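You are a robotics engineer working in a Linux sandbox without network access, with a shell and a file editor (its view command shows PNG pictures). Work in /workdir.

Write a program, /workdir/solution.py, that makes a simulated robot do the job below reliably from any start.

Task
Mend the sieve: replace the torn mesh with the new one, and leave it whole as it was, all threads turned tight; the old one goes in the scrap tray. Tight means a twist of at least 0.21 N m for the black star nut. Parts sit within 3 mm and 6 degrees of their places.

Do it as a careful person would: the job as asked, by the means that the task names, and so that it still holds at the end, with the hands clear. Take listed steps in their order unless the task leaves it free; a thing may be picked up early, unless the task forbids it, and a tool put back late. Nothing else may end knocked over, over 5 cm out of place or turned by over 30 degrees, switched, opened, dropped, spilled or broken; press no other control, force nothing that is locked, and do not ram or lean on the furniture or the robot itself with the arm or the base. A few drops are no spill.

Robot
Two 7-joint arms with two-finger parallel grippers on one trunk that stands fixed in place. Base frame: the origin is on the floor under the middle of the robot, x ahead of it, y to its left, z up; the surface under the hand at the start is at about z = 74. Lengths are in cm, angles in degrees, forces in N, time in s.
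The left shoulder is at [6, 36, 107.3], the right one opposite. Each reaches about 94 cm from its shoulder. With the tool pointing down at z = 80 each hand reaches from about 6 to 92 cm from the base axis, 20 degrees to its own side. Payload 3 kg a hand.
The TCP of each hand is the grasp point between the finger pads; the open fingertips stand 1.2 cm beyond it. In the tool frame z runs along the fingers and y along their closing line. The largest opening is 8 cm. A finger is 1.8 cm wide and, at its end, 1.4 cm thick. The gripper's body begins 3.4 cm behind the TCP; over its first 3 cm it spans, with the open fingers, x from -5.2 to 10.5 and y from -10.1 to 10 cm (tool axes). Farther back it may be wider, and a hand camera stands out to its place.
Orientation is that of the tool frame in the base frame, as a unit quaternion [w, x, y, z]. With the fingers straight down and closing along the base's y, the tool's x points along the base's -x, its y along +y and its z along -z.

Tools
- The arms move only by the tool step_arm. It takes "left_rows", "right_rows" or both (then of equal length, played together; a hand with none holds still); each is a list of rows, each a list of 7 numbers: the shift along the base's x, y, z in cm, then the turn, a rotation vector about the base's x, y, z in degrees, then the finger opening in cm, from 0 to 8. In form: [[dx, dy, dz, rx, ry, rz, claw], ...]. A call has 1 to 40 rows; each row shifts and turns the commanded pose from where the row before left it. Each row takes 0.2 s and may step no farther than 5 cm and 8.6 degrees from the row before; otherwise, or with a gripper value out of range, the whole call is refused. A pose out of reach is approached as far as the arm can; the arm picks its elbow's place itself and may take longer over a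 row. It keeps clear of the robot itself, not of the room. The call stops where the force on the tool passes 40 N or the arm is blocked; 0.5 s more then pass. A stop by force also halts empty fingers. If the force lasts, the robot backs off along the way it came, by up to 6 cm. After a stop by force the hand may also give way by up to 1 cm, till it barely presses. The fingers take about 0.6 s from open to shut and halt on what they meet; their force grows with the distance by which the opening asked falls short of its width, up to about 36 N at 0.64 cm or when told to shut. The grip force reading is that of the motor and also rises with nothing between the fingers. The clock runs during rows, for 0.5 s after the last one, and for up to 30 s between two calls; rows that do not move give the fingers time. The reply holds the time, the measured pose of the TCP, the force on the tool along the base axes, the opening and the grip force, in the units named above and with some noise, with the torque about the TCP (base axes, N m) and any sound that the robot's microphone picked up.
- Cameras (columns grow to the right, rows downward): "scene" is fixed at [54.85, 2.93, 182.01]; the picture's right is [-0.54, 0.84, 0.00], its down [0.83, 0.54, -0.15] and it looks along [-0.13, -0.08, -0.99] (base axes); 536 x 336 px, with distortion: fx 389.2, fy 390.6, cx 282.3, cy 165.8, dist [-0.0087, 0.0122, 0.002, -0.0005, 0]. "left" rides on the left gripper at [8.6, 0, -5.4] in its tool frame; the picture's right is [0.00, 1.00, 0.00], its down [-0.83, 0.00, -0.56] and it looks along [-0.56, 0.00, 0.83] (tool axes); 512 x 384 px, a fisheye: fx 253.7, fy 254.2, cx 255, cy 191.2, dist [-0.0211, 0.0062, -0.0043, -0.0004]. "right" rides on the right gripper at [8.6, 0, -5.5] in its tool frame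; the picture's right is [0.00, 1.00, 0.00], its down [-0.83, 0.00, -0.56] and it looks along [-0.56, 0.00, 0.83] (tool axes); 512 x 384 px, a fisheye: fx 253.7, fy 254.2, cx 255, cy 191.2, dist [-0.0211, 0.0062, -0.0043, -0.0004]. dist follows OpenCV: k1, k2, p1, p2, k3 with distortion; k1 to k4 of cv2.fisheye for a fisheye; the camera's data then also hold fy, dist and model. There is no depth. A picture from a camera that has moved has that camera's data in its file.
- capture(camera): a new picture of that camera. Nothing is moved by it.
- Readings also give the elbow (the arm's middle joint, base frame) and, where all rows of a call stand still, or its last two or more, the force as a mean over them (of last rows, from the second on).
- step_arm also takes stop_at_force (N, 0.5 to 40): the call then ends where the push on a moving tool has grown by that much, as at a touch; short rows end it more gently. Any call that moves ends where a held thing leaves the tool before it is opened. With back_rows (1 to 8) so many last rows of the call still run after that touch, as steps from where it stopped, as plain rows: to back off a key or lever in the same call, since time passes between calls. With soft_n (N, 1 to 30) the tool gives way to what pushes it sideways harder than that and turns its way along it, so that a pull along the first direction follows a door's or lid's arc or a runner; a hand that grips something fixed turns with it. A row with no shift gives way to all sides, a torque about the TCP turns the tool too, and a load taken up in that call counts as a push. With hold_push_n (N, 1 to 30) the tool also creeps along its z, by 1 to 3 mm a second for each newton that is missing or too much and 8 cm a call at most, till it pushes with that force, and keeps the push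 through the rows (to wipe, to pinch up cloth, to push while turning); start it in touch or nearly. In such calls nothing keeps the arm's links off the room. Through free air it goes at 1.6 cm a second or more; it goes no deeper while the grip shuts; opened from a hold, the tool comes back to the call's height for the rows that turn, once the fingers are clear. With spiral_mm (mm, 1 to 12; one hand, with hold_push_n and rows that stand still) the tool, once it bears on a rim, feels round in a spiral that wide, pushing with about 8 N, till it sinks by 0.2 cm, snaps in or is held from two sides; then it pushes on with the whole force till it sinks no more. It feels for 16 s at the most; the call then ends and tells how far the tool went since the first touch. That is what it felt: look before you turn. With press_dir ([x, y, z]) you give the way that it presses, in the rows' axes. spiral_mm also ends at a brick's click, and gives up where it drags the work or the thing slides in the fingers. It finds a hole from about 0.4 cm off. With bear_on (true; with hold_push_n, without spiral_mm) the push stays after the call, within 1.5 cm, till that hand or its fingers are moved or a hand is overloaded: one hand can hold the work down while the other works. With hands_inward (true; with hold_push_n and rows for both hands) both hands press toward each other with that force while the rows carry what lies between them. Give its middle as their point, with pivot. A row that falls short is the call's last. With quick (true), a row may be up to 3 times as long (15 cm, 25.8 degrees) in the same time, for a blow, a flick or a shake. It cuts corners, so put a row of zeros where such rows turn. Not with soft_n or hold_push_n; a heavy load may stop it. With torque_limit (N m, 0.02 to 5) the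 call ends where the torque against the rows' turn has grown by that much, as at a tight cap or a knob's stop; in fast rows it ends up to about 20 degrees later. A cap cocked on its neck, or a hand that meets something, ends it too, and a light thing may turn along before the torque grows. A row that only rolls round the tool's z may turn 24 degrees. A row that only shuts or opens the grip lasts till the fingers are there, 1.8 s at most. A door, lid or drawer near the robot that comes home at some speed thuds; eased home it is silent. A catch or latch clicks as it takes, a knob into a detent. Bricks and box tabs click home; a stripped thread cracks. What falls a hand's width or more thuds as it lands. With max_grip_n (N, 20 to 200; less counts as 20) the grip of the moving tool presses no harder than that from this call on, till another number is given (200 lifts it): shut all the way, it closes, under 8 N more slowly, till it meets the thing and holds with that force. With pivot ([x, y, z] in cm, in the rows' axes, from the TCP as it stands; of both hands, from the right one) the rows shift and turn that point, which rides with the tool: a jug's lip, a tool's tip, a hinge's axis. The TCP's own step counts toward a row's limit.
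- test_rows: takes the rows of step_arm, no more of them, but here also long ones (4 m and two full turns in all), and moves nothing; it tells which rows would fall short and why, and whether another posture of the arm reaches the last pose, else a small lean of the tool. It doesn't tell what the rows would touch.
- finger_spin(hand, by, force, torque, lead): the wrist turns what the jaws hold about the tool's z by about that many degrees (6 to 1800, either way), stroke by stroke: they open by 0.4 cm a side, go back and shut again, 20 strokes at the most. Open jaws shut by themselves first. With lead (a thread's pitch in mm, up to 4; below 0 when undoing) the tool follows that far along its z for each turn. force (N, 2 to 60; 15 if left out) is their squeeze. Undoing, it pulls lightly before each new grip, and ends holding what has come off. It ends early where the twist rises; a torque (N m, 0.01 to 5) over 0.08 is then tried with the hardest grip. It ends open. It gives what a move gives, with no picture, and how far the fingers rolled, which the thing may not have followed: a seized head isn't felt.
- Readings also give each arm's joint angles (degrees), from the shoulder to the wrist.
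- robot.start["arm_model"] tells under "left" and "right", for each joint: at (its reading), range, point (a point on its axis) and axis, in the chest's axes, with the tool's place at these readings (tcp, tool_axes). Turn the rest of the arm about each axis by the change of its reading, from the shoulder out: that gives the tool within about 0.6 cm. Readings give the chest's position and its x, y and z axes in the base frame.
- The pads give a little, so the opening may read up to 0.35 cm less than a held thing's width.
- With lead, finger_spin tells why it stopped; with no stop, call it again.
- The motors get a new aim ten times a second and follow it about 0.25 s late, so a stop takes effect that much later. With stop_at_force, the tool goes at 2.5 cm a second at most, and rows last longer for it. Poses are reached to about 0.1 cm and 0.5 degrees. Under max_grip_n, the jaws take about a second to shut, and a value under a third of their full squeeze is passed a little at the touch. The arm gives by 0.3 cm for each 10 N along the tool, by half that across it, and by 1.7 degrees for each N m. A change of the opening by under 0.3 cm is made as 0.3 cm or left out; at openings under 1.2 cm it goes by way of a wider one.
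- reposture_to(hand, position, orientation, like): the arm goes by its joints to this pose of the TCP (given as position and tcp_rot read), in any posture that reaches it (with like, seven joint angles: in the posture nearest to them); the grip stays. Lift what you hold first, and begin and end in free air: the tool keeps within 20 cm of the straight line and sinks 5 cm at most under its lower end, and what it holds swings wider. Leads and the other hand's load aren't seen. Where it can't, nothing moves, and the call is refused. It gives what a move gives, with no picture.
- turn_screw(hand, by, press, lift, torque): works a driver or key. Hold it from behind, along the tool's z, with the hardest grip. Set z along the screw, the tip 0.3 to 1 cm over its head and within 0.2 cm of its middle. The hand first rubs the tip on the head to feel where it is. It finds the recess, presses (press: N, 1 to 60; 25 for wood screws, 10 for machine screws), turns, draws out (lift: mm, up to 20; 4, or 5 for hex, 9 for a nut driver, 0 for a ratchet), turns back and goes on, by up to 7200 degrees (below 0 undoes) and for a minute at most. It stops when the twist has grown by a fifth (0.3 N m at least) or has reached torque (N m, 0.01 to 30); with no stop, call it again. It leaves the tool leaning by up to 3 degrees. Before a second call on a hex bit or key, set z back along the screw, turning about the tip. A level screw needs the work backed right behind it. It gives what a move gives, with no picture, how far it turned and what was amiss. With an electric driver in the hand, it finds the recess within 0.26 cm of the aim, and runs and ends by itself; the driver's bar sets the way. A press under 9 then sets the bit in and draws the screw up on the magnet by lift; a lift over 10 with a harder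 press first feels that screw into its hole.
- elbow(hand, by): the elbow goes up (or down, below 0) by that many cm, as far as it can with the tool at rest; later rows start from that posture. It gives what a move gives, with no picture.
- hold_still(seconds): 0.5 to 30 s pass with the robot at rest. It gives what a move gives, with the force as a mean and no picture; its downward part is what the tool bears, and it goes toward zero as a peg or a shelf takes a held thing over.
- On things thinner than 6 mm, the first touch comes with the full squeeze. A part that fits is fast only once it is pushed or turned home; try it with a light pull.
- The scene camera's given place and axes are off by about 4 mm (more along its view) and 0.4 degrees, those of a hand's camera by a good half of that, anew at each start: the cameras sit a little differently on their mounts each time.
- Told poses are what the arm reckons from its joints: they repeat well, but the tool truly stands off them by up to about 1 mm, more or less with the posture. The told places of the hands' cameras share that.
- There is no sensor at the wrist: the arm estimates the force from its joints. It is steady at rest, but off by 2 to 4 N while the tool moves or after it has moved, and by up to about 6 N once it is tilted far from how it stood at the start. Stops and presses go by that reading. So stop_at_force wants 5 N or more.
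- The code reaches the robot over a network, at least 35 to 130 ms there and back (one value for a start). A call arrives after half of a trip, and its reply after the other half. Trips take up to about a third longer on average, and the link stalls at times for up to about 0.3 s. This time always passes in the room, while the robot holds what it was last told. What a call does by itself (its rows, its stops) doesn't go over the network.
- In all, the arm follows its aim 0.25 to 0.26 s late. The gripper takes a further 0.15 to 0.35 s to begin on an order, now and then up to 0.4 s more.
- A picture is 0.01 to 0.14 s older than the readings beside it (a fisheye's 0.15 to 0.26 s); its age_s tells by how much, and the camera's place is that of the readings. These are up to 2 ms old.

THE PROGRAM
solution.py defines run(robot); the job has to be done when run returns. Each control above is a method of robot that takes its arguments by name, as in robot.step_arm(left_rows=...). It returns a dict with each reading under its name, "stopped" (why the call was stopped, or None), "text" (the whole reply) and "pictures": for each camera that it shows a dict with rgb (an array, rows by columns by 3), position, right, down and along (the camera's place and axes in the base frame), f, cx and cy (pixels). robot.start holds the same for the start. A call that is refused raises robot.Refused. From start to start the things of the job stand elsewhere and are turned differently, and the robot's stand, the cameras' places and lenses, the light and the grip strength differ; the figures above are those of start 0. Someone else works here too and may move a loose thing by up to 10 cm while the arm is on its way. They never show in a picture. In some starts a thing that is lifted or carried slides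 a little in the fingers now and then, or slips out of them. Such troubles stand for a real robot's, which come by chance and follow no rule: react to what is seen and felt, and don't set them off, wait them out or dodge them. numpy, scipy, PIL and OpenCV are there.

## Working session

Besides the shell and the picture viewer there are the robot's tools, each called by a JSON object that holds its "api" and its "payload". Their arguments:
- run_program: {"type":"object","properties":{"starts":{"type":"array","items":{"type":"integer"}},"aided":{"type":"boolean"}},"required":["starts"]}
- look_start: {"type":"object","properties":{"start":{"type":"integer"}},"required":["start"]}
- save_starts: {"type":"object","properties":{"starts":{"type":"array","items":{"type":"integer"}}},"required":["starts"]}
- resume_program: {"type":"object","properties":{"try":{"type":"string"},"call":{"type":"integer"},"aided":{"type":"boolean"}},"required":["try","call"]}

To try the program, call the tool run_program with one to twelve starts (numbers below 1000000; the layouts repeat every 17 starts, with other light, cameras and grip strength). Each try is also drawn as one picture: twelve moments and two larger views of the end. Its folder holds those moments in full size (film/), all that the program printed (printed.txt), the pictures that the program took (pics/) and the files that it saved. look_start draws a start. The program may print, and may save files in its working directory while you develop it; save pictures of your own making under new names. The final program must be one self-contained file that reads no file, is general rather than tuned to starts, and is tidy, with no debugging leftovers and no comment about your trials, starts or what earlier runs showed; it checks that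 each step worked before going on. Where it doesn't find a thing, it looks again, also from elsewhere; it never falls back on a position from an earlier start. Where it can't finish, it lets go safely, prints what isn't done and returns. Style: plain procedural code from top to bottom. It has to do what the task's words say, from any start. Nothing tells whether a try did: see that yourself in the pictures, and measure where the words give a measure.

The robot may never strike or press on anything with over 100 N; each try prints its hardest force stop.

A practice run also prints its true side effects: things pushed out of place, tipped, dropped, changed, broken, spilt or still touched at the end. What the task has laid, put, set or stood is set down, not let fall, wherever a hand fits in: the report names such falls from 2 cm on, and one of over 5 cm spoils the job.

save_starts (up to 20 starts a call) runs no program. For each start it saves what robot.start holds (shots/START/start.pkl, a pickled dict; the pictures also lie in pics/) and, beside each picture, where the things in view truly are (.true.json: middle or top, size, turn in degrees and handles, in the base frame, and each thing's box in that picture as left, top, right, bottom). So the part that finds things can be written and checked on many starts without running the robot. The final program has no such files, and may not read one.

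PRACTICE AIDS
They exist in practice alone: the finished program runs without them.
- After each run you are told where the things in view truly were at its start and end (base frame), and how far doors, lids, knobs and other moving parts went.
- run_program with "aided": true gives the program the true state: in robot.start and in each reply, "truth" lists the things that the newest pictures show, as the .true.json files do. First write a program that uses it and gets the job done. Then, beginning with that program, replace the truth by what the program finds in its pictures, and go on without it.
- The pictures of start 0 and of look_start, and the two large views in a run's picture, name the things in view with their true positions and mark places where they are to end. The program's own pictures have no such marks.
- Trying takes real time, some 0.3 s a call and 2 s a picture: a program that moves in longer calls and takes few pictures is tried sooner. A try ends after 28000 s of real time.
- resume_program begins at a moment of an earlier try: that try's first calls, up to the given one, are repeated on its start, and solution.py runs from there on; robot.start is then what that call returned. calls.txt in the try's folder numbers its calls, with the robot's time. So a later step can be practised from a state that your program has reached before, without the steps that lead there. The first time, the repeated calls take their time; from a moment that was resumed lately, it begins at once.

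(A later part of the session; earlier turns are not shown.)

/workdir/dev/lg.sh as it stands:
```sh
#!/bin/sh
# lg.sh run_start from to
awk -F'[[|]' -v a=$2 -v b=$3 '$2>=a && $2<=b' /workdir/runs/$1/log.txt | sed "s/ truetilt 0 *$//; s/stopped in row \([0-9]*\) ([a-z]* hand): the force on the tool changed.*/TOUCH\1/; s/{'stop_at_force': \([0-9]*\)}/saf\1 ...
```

```bash
cd /workdir && dev/lg.sh 017_start2 286 420 130 | grep -v "see base" | awk 'NR<34 || NR>74' | cut -c1-130 | head -95
```

```text
[286|480s] step r n1 [62.59 6.4 85.3] aim (62.55 6.36 85.30 y86.5 t0.1) F[0.8 1.0 0.1] w4.96 j3 34.5 
[287|482s] step r n3 [62.47 6.37 84.23] aim (62.50 6.34 84.26 y86.5 t0.5) F[0.3 0.2 0.0] w4.96 j3 33.8 saf7 
[288|482s] load second handle [0.87 0.88] (0.28 -0.01 -1.87 y-179.4 t0.4) err [-0.13 -0.02 0.08] y0.0
[289|484s] step r n6 [62.48 6.37 81.83] aim (62.50 6.34 81.66 y86.5 t0.5) F[1.8 0.0 3.0] w4.96 j3 32.6 saf7 
[290|485s] step r n1 [62.49 6.38 81.63] aim (62.50 6.34 81.73 y86.5 t0.5) F[1.7 0.3 0.4] w5.64 j3 32.5 
[291|486s] step r n3 [62.51 6.32 88.7] aim (62.50 6.34 88.73 y86.5 t0.5) F[1.4 1.6 -0.6] w5.64 j3 35.2 
[292|486s] see second handle [0.9] (62.48 6.70 80.24 y-92.9 t9.0) err [-0.14 0. 0.07] y0.1 truetilt 9 
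[292|486s] STEP put_on first nut
[293|490s] step r n14 [31.03 -32.07 119.82] aim (31.00 -32.00 120.00 y0.0 t0.0) F[0.9 -0.2 -0.5] w5.64 j3 15.6 
[294|493s] step l n12 [50.82 33.91 82.55] aim (50.83 33.94 82.55 y-46.4 t0.3) F[-1.4 0.6 -0.5] w3.94 j3 -27.9 
[295|493s] see first nut [0.8] (50.85 34.00 74.06 y-106.6 t0.1) err [0.04 0. 0.06] y0.4
[296|495s] step l n2 [50.8 33.95 77.98] aim (50.84 34.00 78.01 y-46.4 t0.0) F[-0.5 2.4 0.5] w3.94 j3 -19.6 
[297|495s] see first nut [0.82] (50.85 33.98 74.06 y-106.5 t0.1) err [ 0.05 -0.02 0.06] y0.5
[298|497s] step l n5 [50.9 34.02 75.58] aim (50.93 34.03 75.58 y-46.7 t0.3) F[-0.8 2.0 0.2] w3.94 j3 -15.2 saf7 
[299|498s] step l n1 [50.91 34.02 75.6] aim (50.93 34.03 75.58 y-46.7 t0.3) F[0.0 1.5 -0.7] w2.79 j3 -15.5 
[300|500s] step l n7 [50.9 34.0 85.38] aim (50.93 34.03 85.41 y-46.7 t0.3) F[0.1 -0.1 -2.0] w2.79 j3 -33.2 
[301|502s] step l n7 [63.6 26.8 86.55] aim (63.61 26.89 86.55 y-33.1 t0.4) F[0.2 2.0 -1.7] w2.79 j3 -29.3 
[302|502s] load first nut [0.83 0.85] (0.00 0.06 -1.57 y-61.6 t0.4) err [0.03 0.04 0.04] y0.4
[303|504s] step l n1 [63.69 26.77 85.47] aim (63.68 26.80 85.43 y-33.1 t0.5) F[-0.1 -0.4 -0.6] w2.79 j3 -28.3 
[304|504s] load first nut [0.84 0.84] (0.02 0.06 -1.58 y-61.5 t0.5) err [ 0.02 -0.02 -0.01] y0.5
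[305|505s] step l n1 [63.67 26.74 84.98] aim (63.65 26.77 85.00 y-33.1 t0.6) F[-0.5 0.4 0.4] w2.79 j3 -28.0 
[306|506s] step l n2 [63.67 26.69 84.04] aim (63.63 26.76 84.02 y-33.1 t0.6) F[-0.7 0.9 1.4] w2.79 j3 -27.2 saf7 
[307|506s] load first nut [0.81 0.8] (0.02 0.06 -1.58 y-62.0 t0.5) err [0.09 0.03 0. ] y-0.0
[308|507s] step l n2 [63.64 26.72 83.62] aim (63.63 26.76 83.48 y-33.1 t0.6) F[-3.2 1.1 2.7] w2.79 j3 -26.8 saf7 
[309|509s] step l n1 [63.67 26.72 83.5] aim (63.63 26.76 83.52 y-33.1 t0.6) F[-1.5 1.0 -2.0] w3.47 j3 -26.7 
[310|510s] step l n3 [63.55 26.74 90.51] aim (63.63 26.76 90.52 y-33.1 t0.6) F[-1.1 1.4 0.0] w3.47 j3 -30.5 
[311|510s] see first nut [0.67] (63.63 26.72 82.04 y-93.7 t0.1) err [0.03 0.02 0.04] y0.3
[312|512s] elbo l n0 [63.63 26.71 90.51] aim (63.63 26.76 90.52 y-33.1 t0.6) F[-1.3 0.8 -0.6] w3.47 j3 -12.8 {'hand': 'left' 'by':
[312|512s] STEP tighten first nut
[313|515s] step l n12 [63.65 26.66 85.37] aim (63.63 26.71 85.39 y85.8 t0.0) F[-1.1 1.1 0.3] w3.97 j3 -30.9 
[314|515s] see first nut [0.77] (63.55 26.75 82.09 y-94.2 t0.1) err [-0.05 0.05 0.09] y-0.2
[315|518s] step l n4 [63.54 26.84 83.63] aim (63.56 26.81 83.60 y85.9 t0.0) F[-2.1 0.2 0.8] w2.91 j3 -29.4 
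[316|521s] step l n12 [63.5 26.83 83.55] aim (63.56 26.81 83.39 y165.9 t0.0) F[-4.1 0.7 5.5] w2.91 j3 21.6 
[362|613s] step l n1 [63.16 26.94 82.86] aim (63.11 26.91 82.72 y47.0 t0.0) F[-5.8 0.4 9.7] w2.73 j3 2.9 
[364|615s] step l n1 [63.17 26.94 82.86] aim (63.11 26.91 82.75 y41.0 t0.0) F[-5.8 0.5 9.7] w2.73 j3 4.1 
[366|616s] step l n1 [63.17 26.93 82.85] aim (63.11 26.91 82.75 y35.0 t0.0) F[-3.0 2.6 9.5] w2.73 j3 5.2 
[368|617s] step l n1 [63.18 26.93 82.85] aim (63.11 26.91 82.75 y29.0 t0.0) F[-2.4 3.8 8.2] w2.73 j3 6.3 
[370|619s] step l n1 [63.19 26.93 82.84] aim (63.11 26.91 82.72 y23.0 t0.0) F[-3.6 3.7 8.4] w2.73 j3 7.5 
[372|620s] step l n1 [63.19 26.92 82.84] aim (63.11 26.91 82.72 y17.0 t0.0) F[-2.0 3.6 9.8] w2.73 j3 8.6 
[374|622s] step l n1 [63.19 26.91 82.83] aim (63.11 26.91 82.74 y11.0 t0.0) F[-2.8 3.9 9.2] w2.73 j3 11.3 
[376|623s] step l n1 [63.19 26.9 82.83] aim (63.11 26.91 82.72 y5.0 t0.0) F[-3.1 2.9 10.0] w2.73 j3 12.4 
[378|624s] step l n1 [63.19 26.9 82.83] aim (63.11 26.91 82.73 y-1.0 t0.0) F[-3.1 0.1 9.9] w2.73 j3 13.5 
[380|626s] step l n1 [63.19 26.89 82.82] aim (63.11 26.91 82.73 y-7.0 t0.0) F[-1.6 -0.1 7.2] w2.73 j3 14.6 
[382|627s] step l n1 [63.19 26.89 82.82] aim (63.11 26.91 82.69 y-13.0 t0.0) F[-4.0 0.0 10.6] w2.73 j3 15.6 
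[384|628s] step l n1 [63.19 26.88 82.82] aim (63.11 26.91 82.73 y-19.0 t0.0) F[-0.1 -0.9 9.3] w2.73 j3 16.6 
[386|630s] step l n1 [63.19 26.87 82.81] aim (63.11 26.91 82.72 y-25.0 t0.0) F[-1.6 -2.1 11.3] w2.73 j3 17.6 
[388|631s] step l n1 [63.19 26.87 82.81] aim (63.11 26.91 82.74 y-31.0 t0.0) F[-3.3 -1.1 12.4] w2.73 j3 18.6 
[390|633s] step l n1 [63.19 26.86 82.81] aim (63.11 26.91 82.77 y-37.0 t0.0) F[-5.7 0.4 11.2] w2.73 j3 19.7 
[392|634s] step l n1 [63.18 26.86 82.81] aim (63.11 26.91 82.79 y-43.0 t0.0) F[-3.7 -0.2 9.7] w2.73 j3 20.7 
[394|636s] step l n1 [63.18 26.85 82.8] aim (63.11 26.91 82.78 y-49.0 t0.0) F[-3.9 0.4 8.7] w2.73 j3 21.8 
[396|637s] step l n1 [63.18 26.85 82.8] aim (63.11 26.91 82.76 y-55.0 t0.0) F[-3.7 -0.4 9.2] w2.73 j3 22.8 
[398|638s] step l n1 [63.17 26.84 82.8] aim (63.11 26.91 82.75 y-61.0 t0.0) F[-3.7 -0.8 10.0] w2.73 j3 23.8 
[400|640s] step l n1 [63.17 26.84 82.8] aim (63.11 26.91 82.75 y-67.0 t0.0) F[-4.1 -1.3 10.5] w2.73 j3 24.9 
[402|641s] step l n1 [63.16 26.84 82.8] aim (63.11 26.91 82.76 y-73.0 t0.0) F[-2.7 0.8 10.5] w2.73 j3 26.0 
[404|642s] step l n1 [63.16 26.84 82.8] aim (63.11 26.91 82.76 y-79.0 t0.0) F[-5.1 0.7 14.1] w2.73 j3 27.0 
[406|644s] step l n1 [63.16 26.81 82.77] aim (63.11 26.91 82.83 y-85.0 t0.0) F[0.5 -1.2 6.4] w2.73 j3 27.9 
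[408|645s] step l n1 [63.16 26.82 82.77] aim (63.11 26.91 82.77 y-91.0 t0.0) F[-0.3 0.0 7.8] w2.73 j3 28.8 
[410|647s] step l n1 [63.16 26.82 82.77] aim (63.11 26.91 82.74 y-97.0 t0.0) F[-3.1 -1.0 10.2] w2.73 j3 29.8 
[412|648s] step l n1 [63.22 26.87 82.78] aim (63.11 26.91 82.74 y-103.0 t0.0) F[-0.1 -2.8 7.0] w2.73 j3 30.8 
[414|649s] step l n1 [63.22 26.89 82.77] aim (63.12 26.91 82.69 y-109.0 t0.0) F[1.8 0.0 8.0] w2.73 j3 31.8 
[416|651s] step l n1 [63.24 26.94 82.74] aim (63.12 26.91 82.66 y-115.0 t0.0) F[2.7 -0.5 7.5] w2.73 j3 32.8 
[418|652s] step l n1 [63.32 26.87 82.7] aim (63.14 26.91 82.63 y-121.0 t0.0) F[2.0 0.8 8.4] w2.73 j3 33.6 
[420|654s] step l n1 [63.26 26.88 82.69] aim (63.22 26.91 82.93 y-121.0 t0.0) F[1.6 1.3 4.6] w2.73 j3 33.8 
```

```bash
cd /workdir && ls && wc -l dev/src/*.py && cat dev/src/a_model.py dev/src/b_vision.py
```

```text
__pycache__
dev
mk.sh
mont.py
pics
runs
shots
solution.py
start0
view
  243 dev/src/a_model.py
  216 dev/src/b_vision.py
  171 dev/src/c_arms.py
  182 dev/src/d_world.py
  102 dev/src/e_plan.py
  425 dev/src/f_job.py
   62 dev/src/z_debug.py
 1401 total
"""Mend the sieve: take it apart, swap the torn mesh for the new one and put it together again.

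Poses are 4 x 4 matrices, in cm. A thing's pose stands at its foot, with x along its long side. A hand's pose
stands at its TCP, with z up the wrist, y along the closing line and x away from the camera.
"""
import math
import time

import cv2
import numpy as np
from scipy.optimize import least_squares
from scipy.spatial.transform import Rotation

TABLE = 74.0
STUD = 10.1             # a stud's distance from the middle of the sieve
STUD_TOP = 9.2
PITCH = 0.125           # of the studs' thread
THREAD = 2160           # degrees from the thread's beginning to a seated nut
RIDE = 0.7              # a free nut rests this much over its seat
SAFE = 88.0             # at this height of the TCP the empty fingers clear everything
REACH = 78.5            # from the shoulder, with the fingers pointing down
SIDE = {'left': 1, 'right': -1}
X, Y, Z = np.eye(3)
inv = np.linalg.inv


class Mishap(Exception):
    """A step went wrong in a way that allows another attempt."""


class GiveUp(Exception):
    """The job cannot be finished."""


# ---------------------------------------------------------------- poses

def pose(x=0.0, y=0.0, z=0.0, yaw=0.0):
    c, s = math.cos(math.radians(yaw)), math.sin(math.radians(yaw))
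    return np.array([[c, -s, 0, x], [s, c, 0, y], [0, 0, 1, z], [0, 0, 0, 1.0]])


def nudged(T, step):
    """T, shifted by step[:3] and turned by the rotation vector step[3:] (degrees) in its own axes."""
    D = np.eye(4)
    D[:3, :3] = cv2.Rodrigues(np.radians(np.asarray(step[3:], float)))[0]
    D[:3, 3] = step[:3]
    return T @ D


def gap(A, B):
    """The step that nudges A onto B."""
    D = inv(A) @ B
    return np.r_[D[:3, 3], Rotation.from_matrix(D[:3, :3]).as_rotvec(degrees=True)]


def carry(T, points):
    return np.asarray(points, float) @ T[:3, :3].T + T[:3, 3]


def raised(T, height):
    return pose(z=height) @ T


def yaw_of(T):
    return math.degrees(math.atan2(T[1, 0] - T[0, 1], T[0, 0] + T[1, 1]))


def tilt_of(T):
    return math.degrees(math.acos(min(1.0, max(-1.0, T[2, 2]))))


def apart(A, B):
    return float(np.linalg.norm(A[:2, 3] - B[:2, 3]))


def wrap(angle):
    return (angle + 180) % 360 - 180


# ---------------------------------------------------------------- shapes
# A shape holds points along its edges and boxes for its bulk. A row of its edges is: point, direction,
# the normals of the two faces that meet there, and the radius by which the edge is rounded.

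def edge(a, b, n1, n2, step, radius=0.0):
    a, b = np.array(a, float), np.array(b, float)
    length = np.linalg.norm(b - a)
    count = max(1, int(length / step))
    return [[*(a + (b - a) * (i + 0.5) / count), *((b - a) / length), *n1, *n2, radius] for i in range(count)]


def prism(corners, z0, z1, step, parts='top foot sides', hole=False):
    corners = np.array(corners, float)
    sides = np.roll(corners, -1, 0) - corners
    normals = np.c_[sides[:, 1], -sides[:, 0], 0 * sides[:, 0]] / np.linalg.norm(sides, axis=1)[:, None]
    normals *= -1 if hole else 1
    rows = []
    for i, (p, q) in enumerate(zip(corners, corners + sides)):
        if 'top' in parts:
            rows += edge([*p, z1], [*q, z1], Z, normals[i], step)
        if 'foot' in parts:
            rows += edge([*p, z0], [*q, z0], -Z, normals[i], step)
        if 'sides' in parts:
            rows += edge([*p, z0], [*p, z1], normals[i - 1], normals[i], step, 1e-4 * (len(corners) > 4))
    return rows


def rect(x0, x1, y0, y1):
    return [(x0, y0), (x1, y0), (x1, y1), (x0, y1)]


def ring(x, radius, count, lobe=0.0):
    angles = np.arange(count) * 2 * np.pi / count
    radii = radius - lobe * np.cos(6 * angles)
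    return np.c_[x + radii * np.cos(angles), radii * np.sin(angles)]


def rounded_box(box, radius, step):
    lo, hi = np.array(box[::2]) + radius, np.array(box[1::2]) - radius
    rows = []
    for k in np.flatnonzero(hi - lo > 0.05):
        i, j = (k + 1) % 3, (k + 2) % 3
        for si, sj in ((-1, -1), (-1, 1), (1, -1), (1, 1)):
            a = lo.copy()
            a[i], a[j] = (hi if si > 0 else lo)[i], (hi if sj > 0 else lo)[j]
            rows += edge(a, a + (hi - lo) * np.eye(3)[k], si * np.eye(3)[i], sj * np.eye(3)[j], step, radius)
    return rows


def walls(x, y, xi, yi, z0, z1):
    return [(-x, -xi, -y, y, z0, z1), (xi, x, -y, y, z0, z1), (-x, x, -y, -yi, z0, z1), (-x, x, yi, y, z0, z1)]


def lattice(xs, ys, z):
    return np.array([(x, y, z) for x in xs for y in ys], float)


def shape(rows, boxes, **more):
    boxes = np.array(boxes, float).reshape(-1, 3, 2)
    return dict(rows=np.array(rows), lo=boxes[:, :, 0] + 0.04, hi=boxes[:, :, 1] - 0.04, **more)


# A colour is the middle and the spread of: brightness, red less green, green less blue, all against the table.
WOOD = ((1.0, 0.2, 0.28), (0.6, 0.25, 0.15))
GREEN = ((0.7, -0.42, 0.36), (0.7, 0.28, 0.35))
BLACK = ((0.25, 0.0, 0.03), (0.35, 0.25, 0.3))
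RED = ((0.7, 1.1, 0.08), (0.6, 0.55, 0.3))
GAUZE = ((0.7, 0.3, 0.08), (0.8, 0.9, 0.4))


def base_shape():
    rows = prism(rect(-12, 12, -8, 8), 0, 3.5, 0.41) + prism(rect(-8.2, 8.2, -6.1, 6.1), 0, 3.5, 0.47, 'top', True)
    boxes = walls(12, 8, 8.2, 6.1, 0, 3.5)
    for s in (-1, 1):
        rows += rounded_box((s * STUD - 0.39, s * STUD + 0.39, -0.39, 0.39, 6.1, STUD_TOP), 0.39, 0.27)
        rows += prism(ring(s * STUD, 0.35, 12), 0, STUD_TOP, 1, 'top')
        rows += edge((-7.7, s * 5.4, 2), (7.7, s * 5.4, 2), Z, -s * Y, 0.47)
        boxes.append((s * STUD - 0.4, s * STUD + 0.4, -0.4, 0.4, 0, STUD_TOP))
    return shape(rows, boxes, top=3.5, period=180, colour=WOOD, face=lattice(range(-11, 12, 2), (-7, 7), 3.5))


def clamp_shape():
    rows = prism(rect(-12, 12, -8, 8), 0, 2.4, 0.41) + prism(rect(-8.2, 8.2, -5.4, 5.4), 0, 2.4, 0.47, 'top', True)
    boxes = walls(12, 8, 8.2, 6.1, 0, 2.4) + walls(12, 8, 8.2, 5.4, 1.5, 2.4)[2:]
    for s in (-1, 1):
        rows += prism(ring(s * STUD, 0.5, 16), 0, 2.4, 1, 'top', True)
        for q in (-1, 1):
            rib = (*sorted((s * 8.6, s * 11.7)), *sorted((q * 2.6, q * 3.1)), 2.4, 2.9)
            rows += prism(rect(*rib[:4]), 2.4, 2.9, 0.37, 'top')
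            boxes.append(rib)
    return shape(rows, boxes, top=2.4, period=180, colour=WOOD, face=lattice(range(-11, 12, 2), (-6.7, 6.7), 2.4))


def mesh_shape():
    rows = prism(rect(-8.05, 8.05, -5.95, 5.95), 0, 3, 0.43)
    rows += prism(rect(-7.77, 7.77, -5.67, 5.67), 0.1, 3, 0.43, 'top foot', True)
    boxes = walls(8.05, 5.95, 7.77, 5.67, 0, 3) + [(-8, 8, -5.9, 5.9, -0.1, 0)]
    return shape(rows, boxes, top=3.0, period=180, colour=GAUZE, face=lattice(range(-6, 7, 3), (-4, 0, 4), 0.2))


def tray_shape():
    rows = prism(rect(-11.9, 11.9, -9.4, 9.4), 0, 3.5, 0.43, 'top foot')
    return shape(rows, walls(11.9, 9.4, 11.6, 9.1, 0, 3.5), top=3.5, period=180, colour=RED,
                 face=lattice(range(-10, 11, 4), (-7.5, 0, 7.5), 0.4))


def handle_shape():
    plate, bar = (-1.6, 3.4, -2.5, 2.5, 0, 1.4), (3.4, 4.8, -2.5, 2.5, 0, 2.8)
    rows = prism(rect(*plate[:4]), 0, 1.4, 0.21) + rounded_box(bar, 0.42, 0.21)
    rows += prism(ring(0, 0.5, 16), 0, 1.4, 1, 'top', True)
    face = lattice((-1.1, 0, 1.2, 2.5, 4.1), (-2, -1, 1, 2), 1.4)
    face[-4:, 2] = 2.8
    return shape(rows, [plate, bar], top=1.4, period=360, colour=GREEN, face=face)


def nut_shape():
    rows = prism(ring(0, 1.446, 36, 0.06), 0.63, 1.6, 0.3, 'foot sides')
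    rows += prism(ring(0, 1.316, 36, 0.06), 0, 1.6, 0.3, 'top') + prism(ring(0, 0.42, 16), 0, 1.6, 1, 'top', True)
    boxes = [(-x, x, -y, y, 0.63, 1.6) for x, y in ((0.95, 0.95), (1.25, 0.5), (0.5, 1.25))]
    return shape(rows, boxes, top=1.6, period=60, colour=BLACK, face=np.c_[ring(0, 1.0, 12), np.full(12, 1.6)])


def gripper_shape(width):
    """The fingers, which widen toward the top, and as the last box the gripper's body."""
    boxes = [(-1.1, 1.1, *sorted((s * (width / 2 + inner), s * (width / 2 + outer))), low, high) for s in (-1, 1)
             for inner, outer, low, high in ((-0.1, 1.5, -1.3, 1.2), (0.3, 2.1, 1.0, 2.0), (0.6, 2.8, 1.5, 4.0))]
    return shape([], boxes + [(-10.5, 5.2, -10.1, 10.1, 3.4, 12)])


def joined(parts):
    """One shape of several (shape, pose) that stand square to each other; it is searched for by the last one's top."""
    rows, lo, hi = [], [], []
    for part, T in parts:
        r = part['rows']
        rows.append(np.c_[carry(T, r[:, :3]), (r[:, 3:12].reshape(-1, 3) @ T[:3, :3].T).reshape(-1, 9), r[:, 12]])
        a, b = carry(T, part['lo']), carry(T, part['hi'])
        lo.append(np.minimum(a, b))
        hi.append(np.maximum(a, b))
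    return dict(part, rows=np.vstack(rows), lo=np.vstack(lo), hi=np.vstack(hi), top=part['top'] + T[2, 3],
                face=carry(T, part['face']))


SHAPES = dict(base=base_shape(), clamp=clamp_shape(), mesh=mesh_shape(), tray=tray_shape(), handle=handle_shape(),
              nut=nut_shape())
KIND = {'base frame': 'base', 'scrap tray': 'tray', 'torn mesh': 'mesh', 'new mesh': 'mesh', 'clamp frame': 'clamp',
        'first handle': 'handle', 'second handle': 'handle', 'first nut': 'nut', 'second nut': 'nut'}
SEATS = {'torn mesh': pose(z=2.0), 'new mesh': pose(z=2.0), 'clamp frame': pose(z=3.5),
         'first handle': pose(STUD, 0, 5.9), 'second handle': pose(-STUD, 0, 5.9, 180),
         'first nut': pose(STUD, 0, 7.3), 'second nut': pose(-STUD, 0, 7.3, 180)}
BASE, TRAY = 'base frame', 'scrap tray'
NUTS, HANDLES = ('first nut', 'second nut'), ('first handle', 'second handle')
UNDER = dict(zip(NUTS, HANDLES))
LEANING = nudged(pose(1.9), [0, 0, 0, 0, 8, 0]) @ pose(-1.9)    # a loose handle tips over the clamp frame's edge

# How each kind is gripped: the hand's poses on it, the opening to come with, and the widths that show it is held.
GRIPS = dict(
    nut=([pose(z=1.55, yaw=a) for a in range(0, 360, 30)], 4.0, (2.5, 3.1)),
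    handle=([pose(0.3, 0, 1.9, a) for a in (0, 180)], 6.0, (4.6, 5.2)),
    clamp=([pose(0, y, 2.6, a) for y in (-6.7, 6.7) for a in (0, 180)], 3.7, (2.25, 2.8)),
    mesh=([pose(0, y, 3.0, a) @ pose(1.0) for y in (-5.8, 5.8) for a in (0, 180)], 1.8, (0.08, 0.6)))
# How far over its resting place each kind first meets the sieve.
ENTRY = dict(nut=STUD_TOP - 7.3 - RIDE, handle=STUD_TOP - 5.9, clamp=STUD_TOP - 3.5, mesh=1.5)


# ---------------------------------------------------------------- pictures

def make_view(picture, cast=None):
    """A picture, its camera and its gradients; cast is the table's colour in this camera."""
    T = np.eye(4)
    T[:3, :3] = Rotation.from_matrix(np.c_[picture['right'], picture['down'], picture['along']]).as_matrix()
    T[:3, 3] = picture['position']
    rgb = np.asarray(picture['rgb'], np.float32)
    pixels = rgb[::4, ::4].reshape(-1, 3) + 1
    pixels = pixels[pixels.min(1) >= np.percentile(pixels.min(1), 45)]
    vivid = 1 - pixels.min(1) / pixels.max(1)
    grey = np.median(pixels[vivid <= np.percentile(vivid, 60)], 0)
    if cast is not None:
        grey = cast * grey.mean() / cast.mean()
    r, g, b = cv2.split(rgb)
    mix = cv2.GaussianBlur(cv2.merge([(r + g + b) / 3, 0.8 * (r - g), 0.8 * (g - b)]), (0, 0), 0.6)
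    r, g, b = cv2.split(cv2.GaussianBlur(rgb, (0, 0), 1.0) / grey.astype(np.float32))
    light = (r + g + b) / 3
    return dict(T=T, f=np.array([picture['f'], picture['fy']]), c=np.array([picture['cx'], picture['cy']]),
                k=np.array(picture['dist']), fisheye=picture['model'] == 'fisheye', grey=grey, mix=mix,
                tint=cv2.merge([light, (r - g) / (light + 0.05), (g - b) / (light + 0.05)]),
                gx=cv2.Sobel(mix, -1, 1, 0, scale=1 / 8), gy=cv2.Sobel(mix, -1, 0, 1, scale=1 / 8),
                light=cv2.GaussianBlur(mix[..., 0], (0, 0), 2.0), blockers=[], side=None)


def project(view, points):
    c = (points - view['T'][:3, 3]) @ view['T'][:3, :3]
    k = view['k']
    if view['fisheye']:
        r = np.hypot(c[..., 0], c[..., 1]) + 1e-9
        angle = np.minimum(np.arctan2(r, c[..., 2]), 1.5)
        s = angle * angle
        xy = c[..., :2] * (angle * (1 + s * (k[0] + s * (k[1] + s * (k[2] + s * k[3])))) / r)[..., None]
    else:
        x, y = c[..., 0] / c[..., 2], c[..., 1] / c[..., 2]
        s = x * x + y * y
        g = 1 + s * (k[0] + s * (k[1] + s * k[4]))
        xy = np.stack([x * g + 2 * k[2] * x * y + k[3] * (s + 2 * x * x),
                       y * g + 2 * k[3] * x * y + k[2] * (s + 2 * y * y)], -1)
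    return xy * view['f'] + view['c']


def in_picture(view, uv, margin=4):
    """Inside the picture and, for a hand's camera, inside the lens's circle and clear of the gripper's body."""
    h, w = view['light'].shape
    ok = (uv[..., 0] > margin) & (uv[..., 0] < w - 1 - margin) & (uv[..., 1] > margin) & (uv[..., 1] < h - 1 - margin)
    if view['fisheye']:
        du, dv = uv[..., 0] - view['c'][0], uv[..., 1] - view['c'][1]
        ok &= (np.hypot(du, dv) < 262 - margin) & (dv < 165 - 0.00088 * du * du)
    return ok


def hidden(view, points, others):
    """Which points lie behind the fingers or behind one of the others, given as (shape, pose)."""
    out = np.zeros(len(points), bool)
    for part, T in [*others, *view['blockers']]:
        eye = carry(inv(T), view['T'][:3, 3])
        ray = carry(inv(T), points) - eye
        ray = np.where(abs(ray) < 1e-9, 1e-9, ray)[:, None]
        a, b = (part['lo'] - eye) / ray, (part['hi'] - eye) / ray
        near, far = np.minimum(a, b).max(2), np.maximum(a, b).min(2)
        out |= ((near < far) & (near < 1) & (near > 0)).any(1)
    return out


def sample(image, uv):
    at = uv.astype(np.float32).reshape(len(uv), -1, 2)
    out = cv2.remap(image, at, None, cv2.INTER_LINEAR, borderMode=cv2.BORDER_REPLICATE)
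    return out.reshape(uv.shape[:-1] + image.shape[2:])


def likeness(view, uv, colour):
    """From 0 to 1: how well the picture matches a colour at these pixels."""
    return np.exp(-0.5 * (((sample(view['tint'], uv) - colour[0]) / colour[1]) ** 2).sum(-1))


def outline(view, part, T, others):
    """The edge points that the camera sees of a shape at T, and their directions, in the shape's axes."""
    rows = part['rows']
    points, along, n1, n2, radius = rows[:, :3], rows[:, 3:6], rows[:, 6:9], rows[:, 9:12], rows[:, 12:]
    ray = carry(inv(T), view['T'][:3, 3]) - points
    ray /= np.linalg.norm(ray, axis=1)[:, None]
    a, b = (ray * n1).sum(1), (ray * n2).sum(1)
    keep = np.where(radius[:, 0] > 0, a * b < 0, np.maximum(a, b) > 0.02) & (abs((ray * along).sum(1)) < 0.96)
    out = np.cross(along, ray)
    out *= (np.sign((out * (n1 + n2)).sum(1)) / (np.linalg.norm(out, axis=1) + 1e-9))[:, None]
    points = points + radius * out
    keep = np.flatnonzero(keep & in_picture(view, project(view, carry(T, points))))
    keep = keep[~hidden(view, carry(T, (points + 0.3 * radius * out)[keep]), [(part, T), *others])]
    return points[keep], along[keep]


def profiles(view, T, points, along, reach):
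    """For each edge point: its pixel, the edge's normal, and the strengths and offsets of edges along that normal."""
    uv = project(view, carry(T, points))
    ahead = project(view, carry(T, points + 0.02 * along)) - uv
    ahead /= np.linalg.norm(ahead, axis=1)[:, None] + 1e-9
    normal = np.c_[-ahead[:, 1], ahead[:, 0]]
    steps = np.arange(-reach - 1, reach + 1.01, 0.5)
    at = uv[:, None, None] + steps[:, None, None] * normal[:, None, None]
    at = at + np.array([-1.5, 0, 1.5])[:, None] * ahead[:, None, None]
    gx, gy = sample(view['gx'], at).mean(2), sample(view['gy'], at).mean(2)
    across = np.linalg.norm(gx * normal[:, None, :1] + gy * normal[:, None, 1:], axis=2)
    askew = np.linalg.norm(gx * ahead[:, None, :1] + gy * ahead[:, None, 1:], axis=2)
    grain = 1.0 + 0.012 * sample(view['light'], at[:, :, 1])
    before, middle, after = across[:, :-4], across[:, 2:-2], across[:, 4:]
    strength = np.clip((across - askew) / grain - 0.7, 0, None)[:, 2:-2]
    strength = strength / (strength + 1.0) * ((middle >= across[:, 1:-3]) & (middle > across[:, 3:-1]))
    peak = 0.5 * (before - after) / np.minimum(before - 2 * middle + after, -1e-6)
    return uv, normal, strength, steps[2:-2] + np.clip(peak, -0.5, 0.5)


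def slopes(view, T, points, uv, normal):
    """How many pixels each edge point moves along its normal for a unit of each of the six nudges."""
    moved = [project(view, carry(nudged(T, 0.01 * unit), points)) for unit in np.eye(6)]
    return ((np.array(moved) - uv) * normal).sum(2).T / 0.01


def guesses(view, part, T, spread, others):
    """The three poses near T that lay most of the outline on edges, by a random search that narrows down."""
    points, along = outline(view, part, T, others)
    if len(points) < 10:
        return []
    every = max(1, len(points) // 130)
    points, along = points[::every], along[::every]
    J = (slopes(view, T, points, *profiles(view, T, points, along, 0)[:2]) * spread).T
    reach = int(np.clip(2.5 * np.percentile(np.linalg.norm(J, axis=0), 90), 4, 45))
    strength = profiles(view, T, points, along, reach)[2].astype(np.float32)
    values, axes = np.linalg.eigh(J @ J.T / len(points))
    random = np.random.default_rng(0)
    tries = np.r_[np.zeros((1, 6)), 1.2 * random.normal(size=(3000, 6))]
    for blur in (2.5, 1.8, 1.3, 0.9):
        soft = strength.copy()
        for k in range(1, int(5 * blur)):
            fall = math.exp(-0.125 * (k / blur) ** 2)
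            soft[:, k:] = np.maximum(soft[:, k:], fall * strength[:, :-k])
            soft[:, :-k] = np.maximum(soft[:, :-k], fall * strength[:, k:])
        soft = np.pad(soft, ((0, 0), (1, 1)))
        column = np.clip(np.rint(2 * (tries @ J + reach) + 1), 0, soft.shape[1] - 1).astype(int)
        score = soft[np.arange(len(points)), column].mean(1) - 0.002 * (tries ** 2).sum(1)
        best = []
        for step in tries[np.argsort(-score)[:400]]:
            if len(best) < 12 and (not best or (((step - np.array(best)) @ J) ** 2).mean(1).min() > 0.64 * blur ** 2):
                best.append(step)
        jitter = random.normal(size=(len(best), 120, 6)) * np.minimum(0.6, 0.45 * blur / np.sqrt(abs(values) + 1e-9))
        jitter[:, 0] = 0
        tries = (np.array(best)[:, None] + jitter @ axes.T).reshape(-1, 6)
    return [nudged(T, step * spread) for step in best[:3]]


def fit(view, part, T, expected, spread, others):
    """Draws the outline at T onto the nearest edges. Returns the pose and the share of the outline that fits."""
    for reach in (3, 2, 2):
        points, along = outline(view, part, T, others)
        if len(points) < 20:
            return T, 0.0
        uv, normal, strength, offset = profiles(view, T, points, along, reach)
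        nearest = np.arange(len(uv)), (strength * np.exp(-0.5 * (offset / (0.8 * reach)) ** 2)).argmax(1)
        strength, offset = strength[nearest], offset[nearest]
        J, strayed, step = slopes(view, T, points, uv, normal), gap(expected, T), np.zeros(6)
        for _ in range(4):
            miss = J @ step - offset
            weight = strength / (1 + (2 * miss / reach) ** 2) ** 2 / 4
            step -= np.linalg.solve(J.T @ (J * weight[:, None]) + np.diag(spread ** -2.0),
                                    J.T @ (weight * miss) + (strayed + step) / spread ** 2)
        T = nudged(T, step)
    return T, float(np.mean(np.minimum(1, 1.5 * strength) * np.exp(-0.5 * ((J @ step - offset) / 0.8) ** 2)))


def locate(view, part, expected, spread, others=()):
    """The pose of a shape that stands within about spread of where it is expected, and a score from 0 to 1."""
    spread = np.array(spread, float)
    fits = [fit(view, part, T, expected, spread, others) for T in guesses(view, part, expected, spread, others)]
    return max(fits, key=lambda found: found[1], default=(expected, 0.0))


def colour_share(view, part, T, others):
    """From 0 to 1: whether the top of a shape at T has its colour."""
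    face = carry(T, part['face'])
    uv = project(view, face)
    uv = uv[in_picture(view, uv) & ~hidden(view, face, [(part, T), *others])]
    return min(1.0, float(likeness(view, uv, part['colour']).mean()) / 0.3) if len(uv) >= 3 else 0.5


def candidates(view, part, level, middle, radius):
    """Rough poses for a shape that stands upright at this level: where the picture shows the outline of its top."""
    rows = part['rows']
    rows = rows[(abs(rows[:, 2] - part['top']) < 0.1) & (rows[:, 8] > 0.9)]
    size = np.hypot(*part['face'][:, :2].T).max() + 3
    cell, turn = (0.2, 15) if size < 8 else (0.35, 5)
    steps, half = np.arange(-radius - size, radius + size, cell), int(size / cell) + 2
    plane = np.stack([*np.meshgrid(middle[0] + steps, middle[1] + steps), np.full((len(steps),) * 2, level + part['top'])], -1)
    uv = project(view, plane)
    seen = in_picture(view, uv)
    pixels = cell * view['f'][0] / np.linalg.norm(plane[len(steps) // 2, len(steps) // 2] - view['T'][:3, 3])
    flat = sample(cv2.GaussianBlur(view['mix'], (0, 0), max(0.3, 0.35 * pixels)), uv)
    gx, gy = cv2.Sobel(flat, -1, 1, 0, scale=1 / 8), cv2.Sobel(flat, -1, 0, 1, scale=1 / 8)
    weight = seen / ((gx * gx + gy * gy).sum(2) + (1.5 + 0.02 * flat[..., 0]) ** 2)
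    maps = [(gx * gx - gy * gy).sum(2) * weight, (2 * gx * gy).sum(2) * weight, seen * likeness(view, uv, part['colour'])]
    maps = [cv2.GaussianBlur(m.astype(np.float32), (0, 0), 0.8) for m in maps]
    yaws, scores = range(0, part['period'], turn), []
    for yaw in yaws:
        R = pose(yaw=yaw)[:2, :2]
        normal = rows[:, 9:11] @ R.T
        layers = ((rows, normal[:, 0] ** 2 - normal[:, 1] ** 2), (rows, 2 * normal[:, 0] * normal[:, 1]), (part['face'], 0.4))
        scores.append(0)
        for image, (points, value) in zip(maps, layers):
            kernel = np.zeros((2 * half + 1,) * 2, np.float32)
            column, row = np.rint(points[:, :2] @ R.T / cell).astype(int).T + half
            np.add.at(kernel, (row, column), value / len(points))
            scores[-1] = scores[-1] + cv2.filter2D(image, -1, kernel, borderType=cv2.BORDER_CONSTANT)
    best, which = np.max(scores, 0), np.argmax(scores, 0)
    peaks = np.argwhere((best >= cv2.dilate(best, np.ones((9, 9)))) & (best > 0.25))
    return [(best[i, j], pose(*plane[i, j, :2], level, yaws[which[i, j]])) for i, j in peaks]
```

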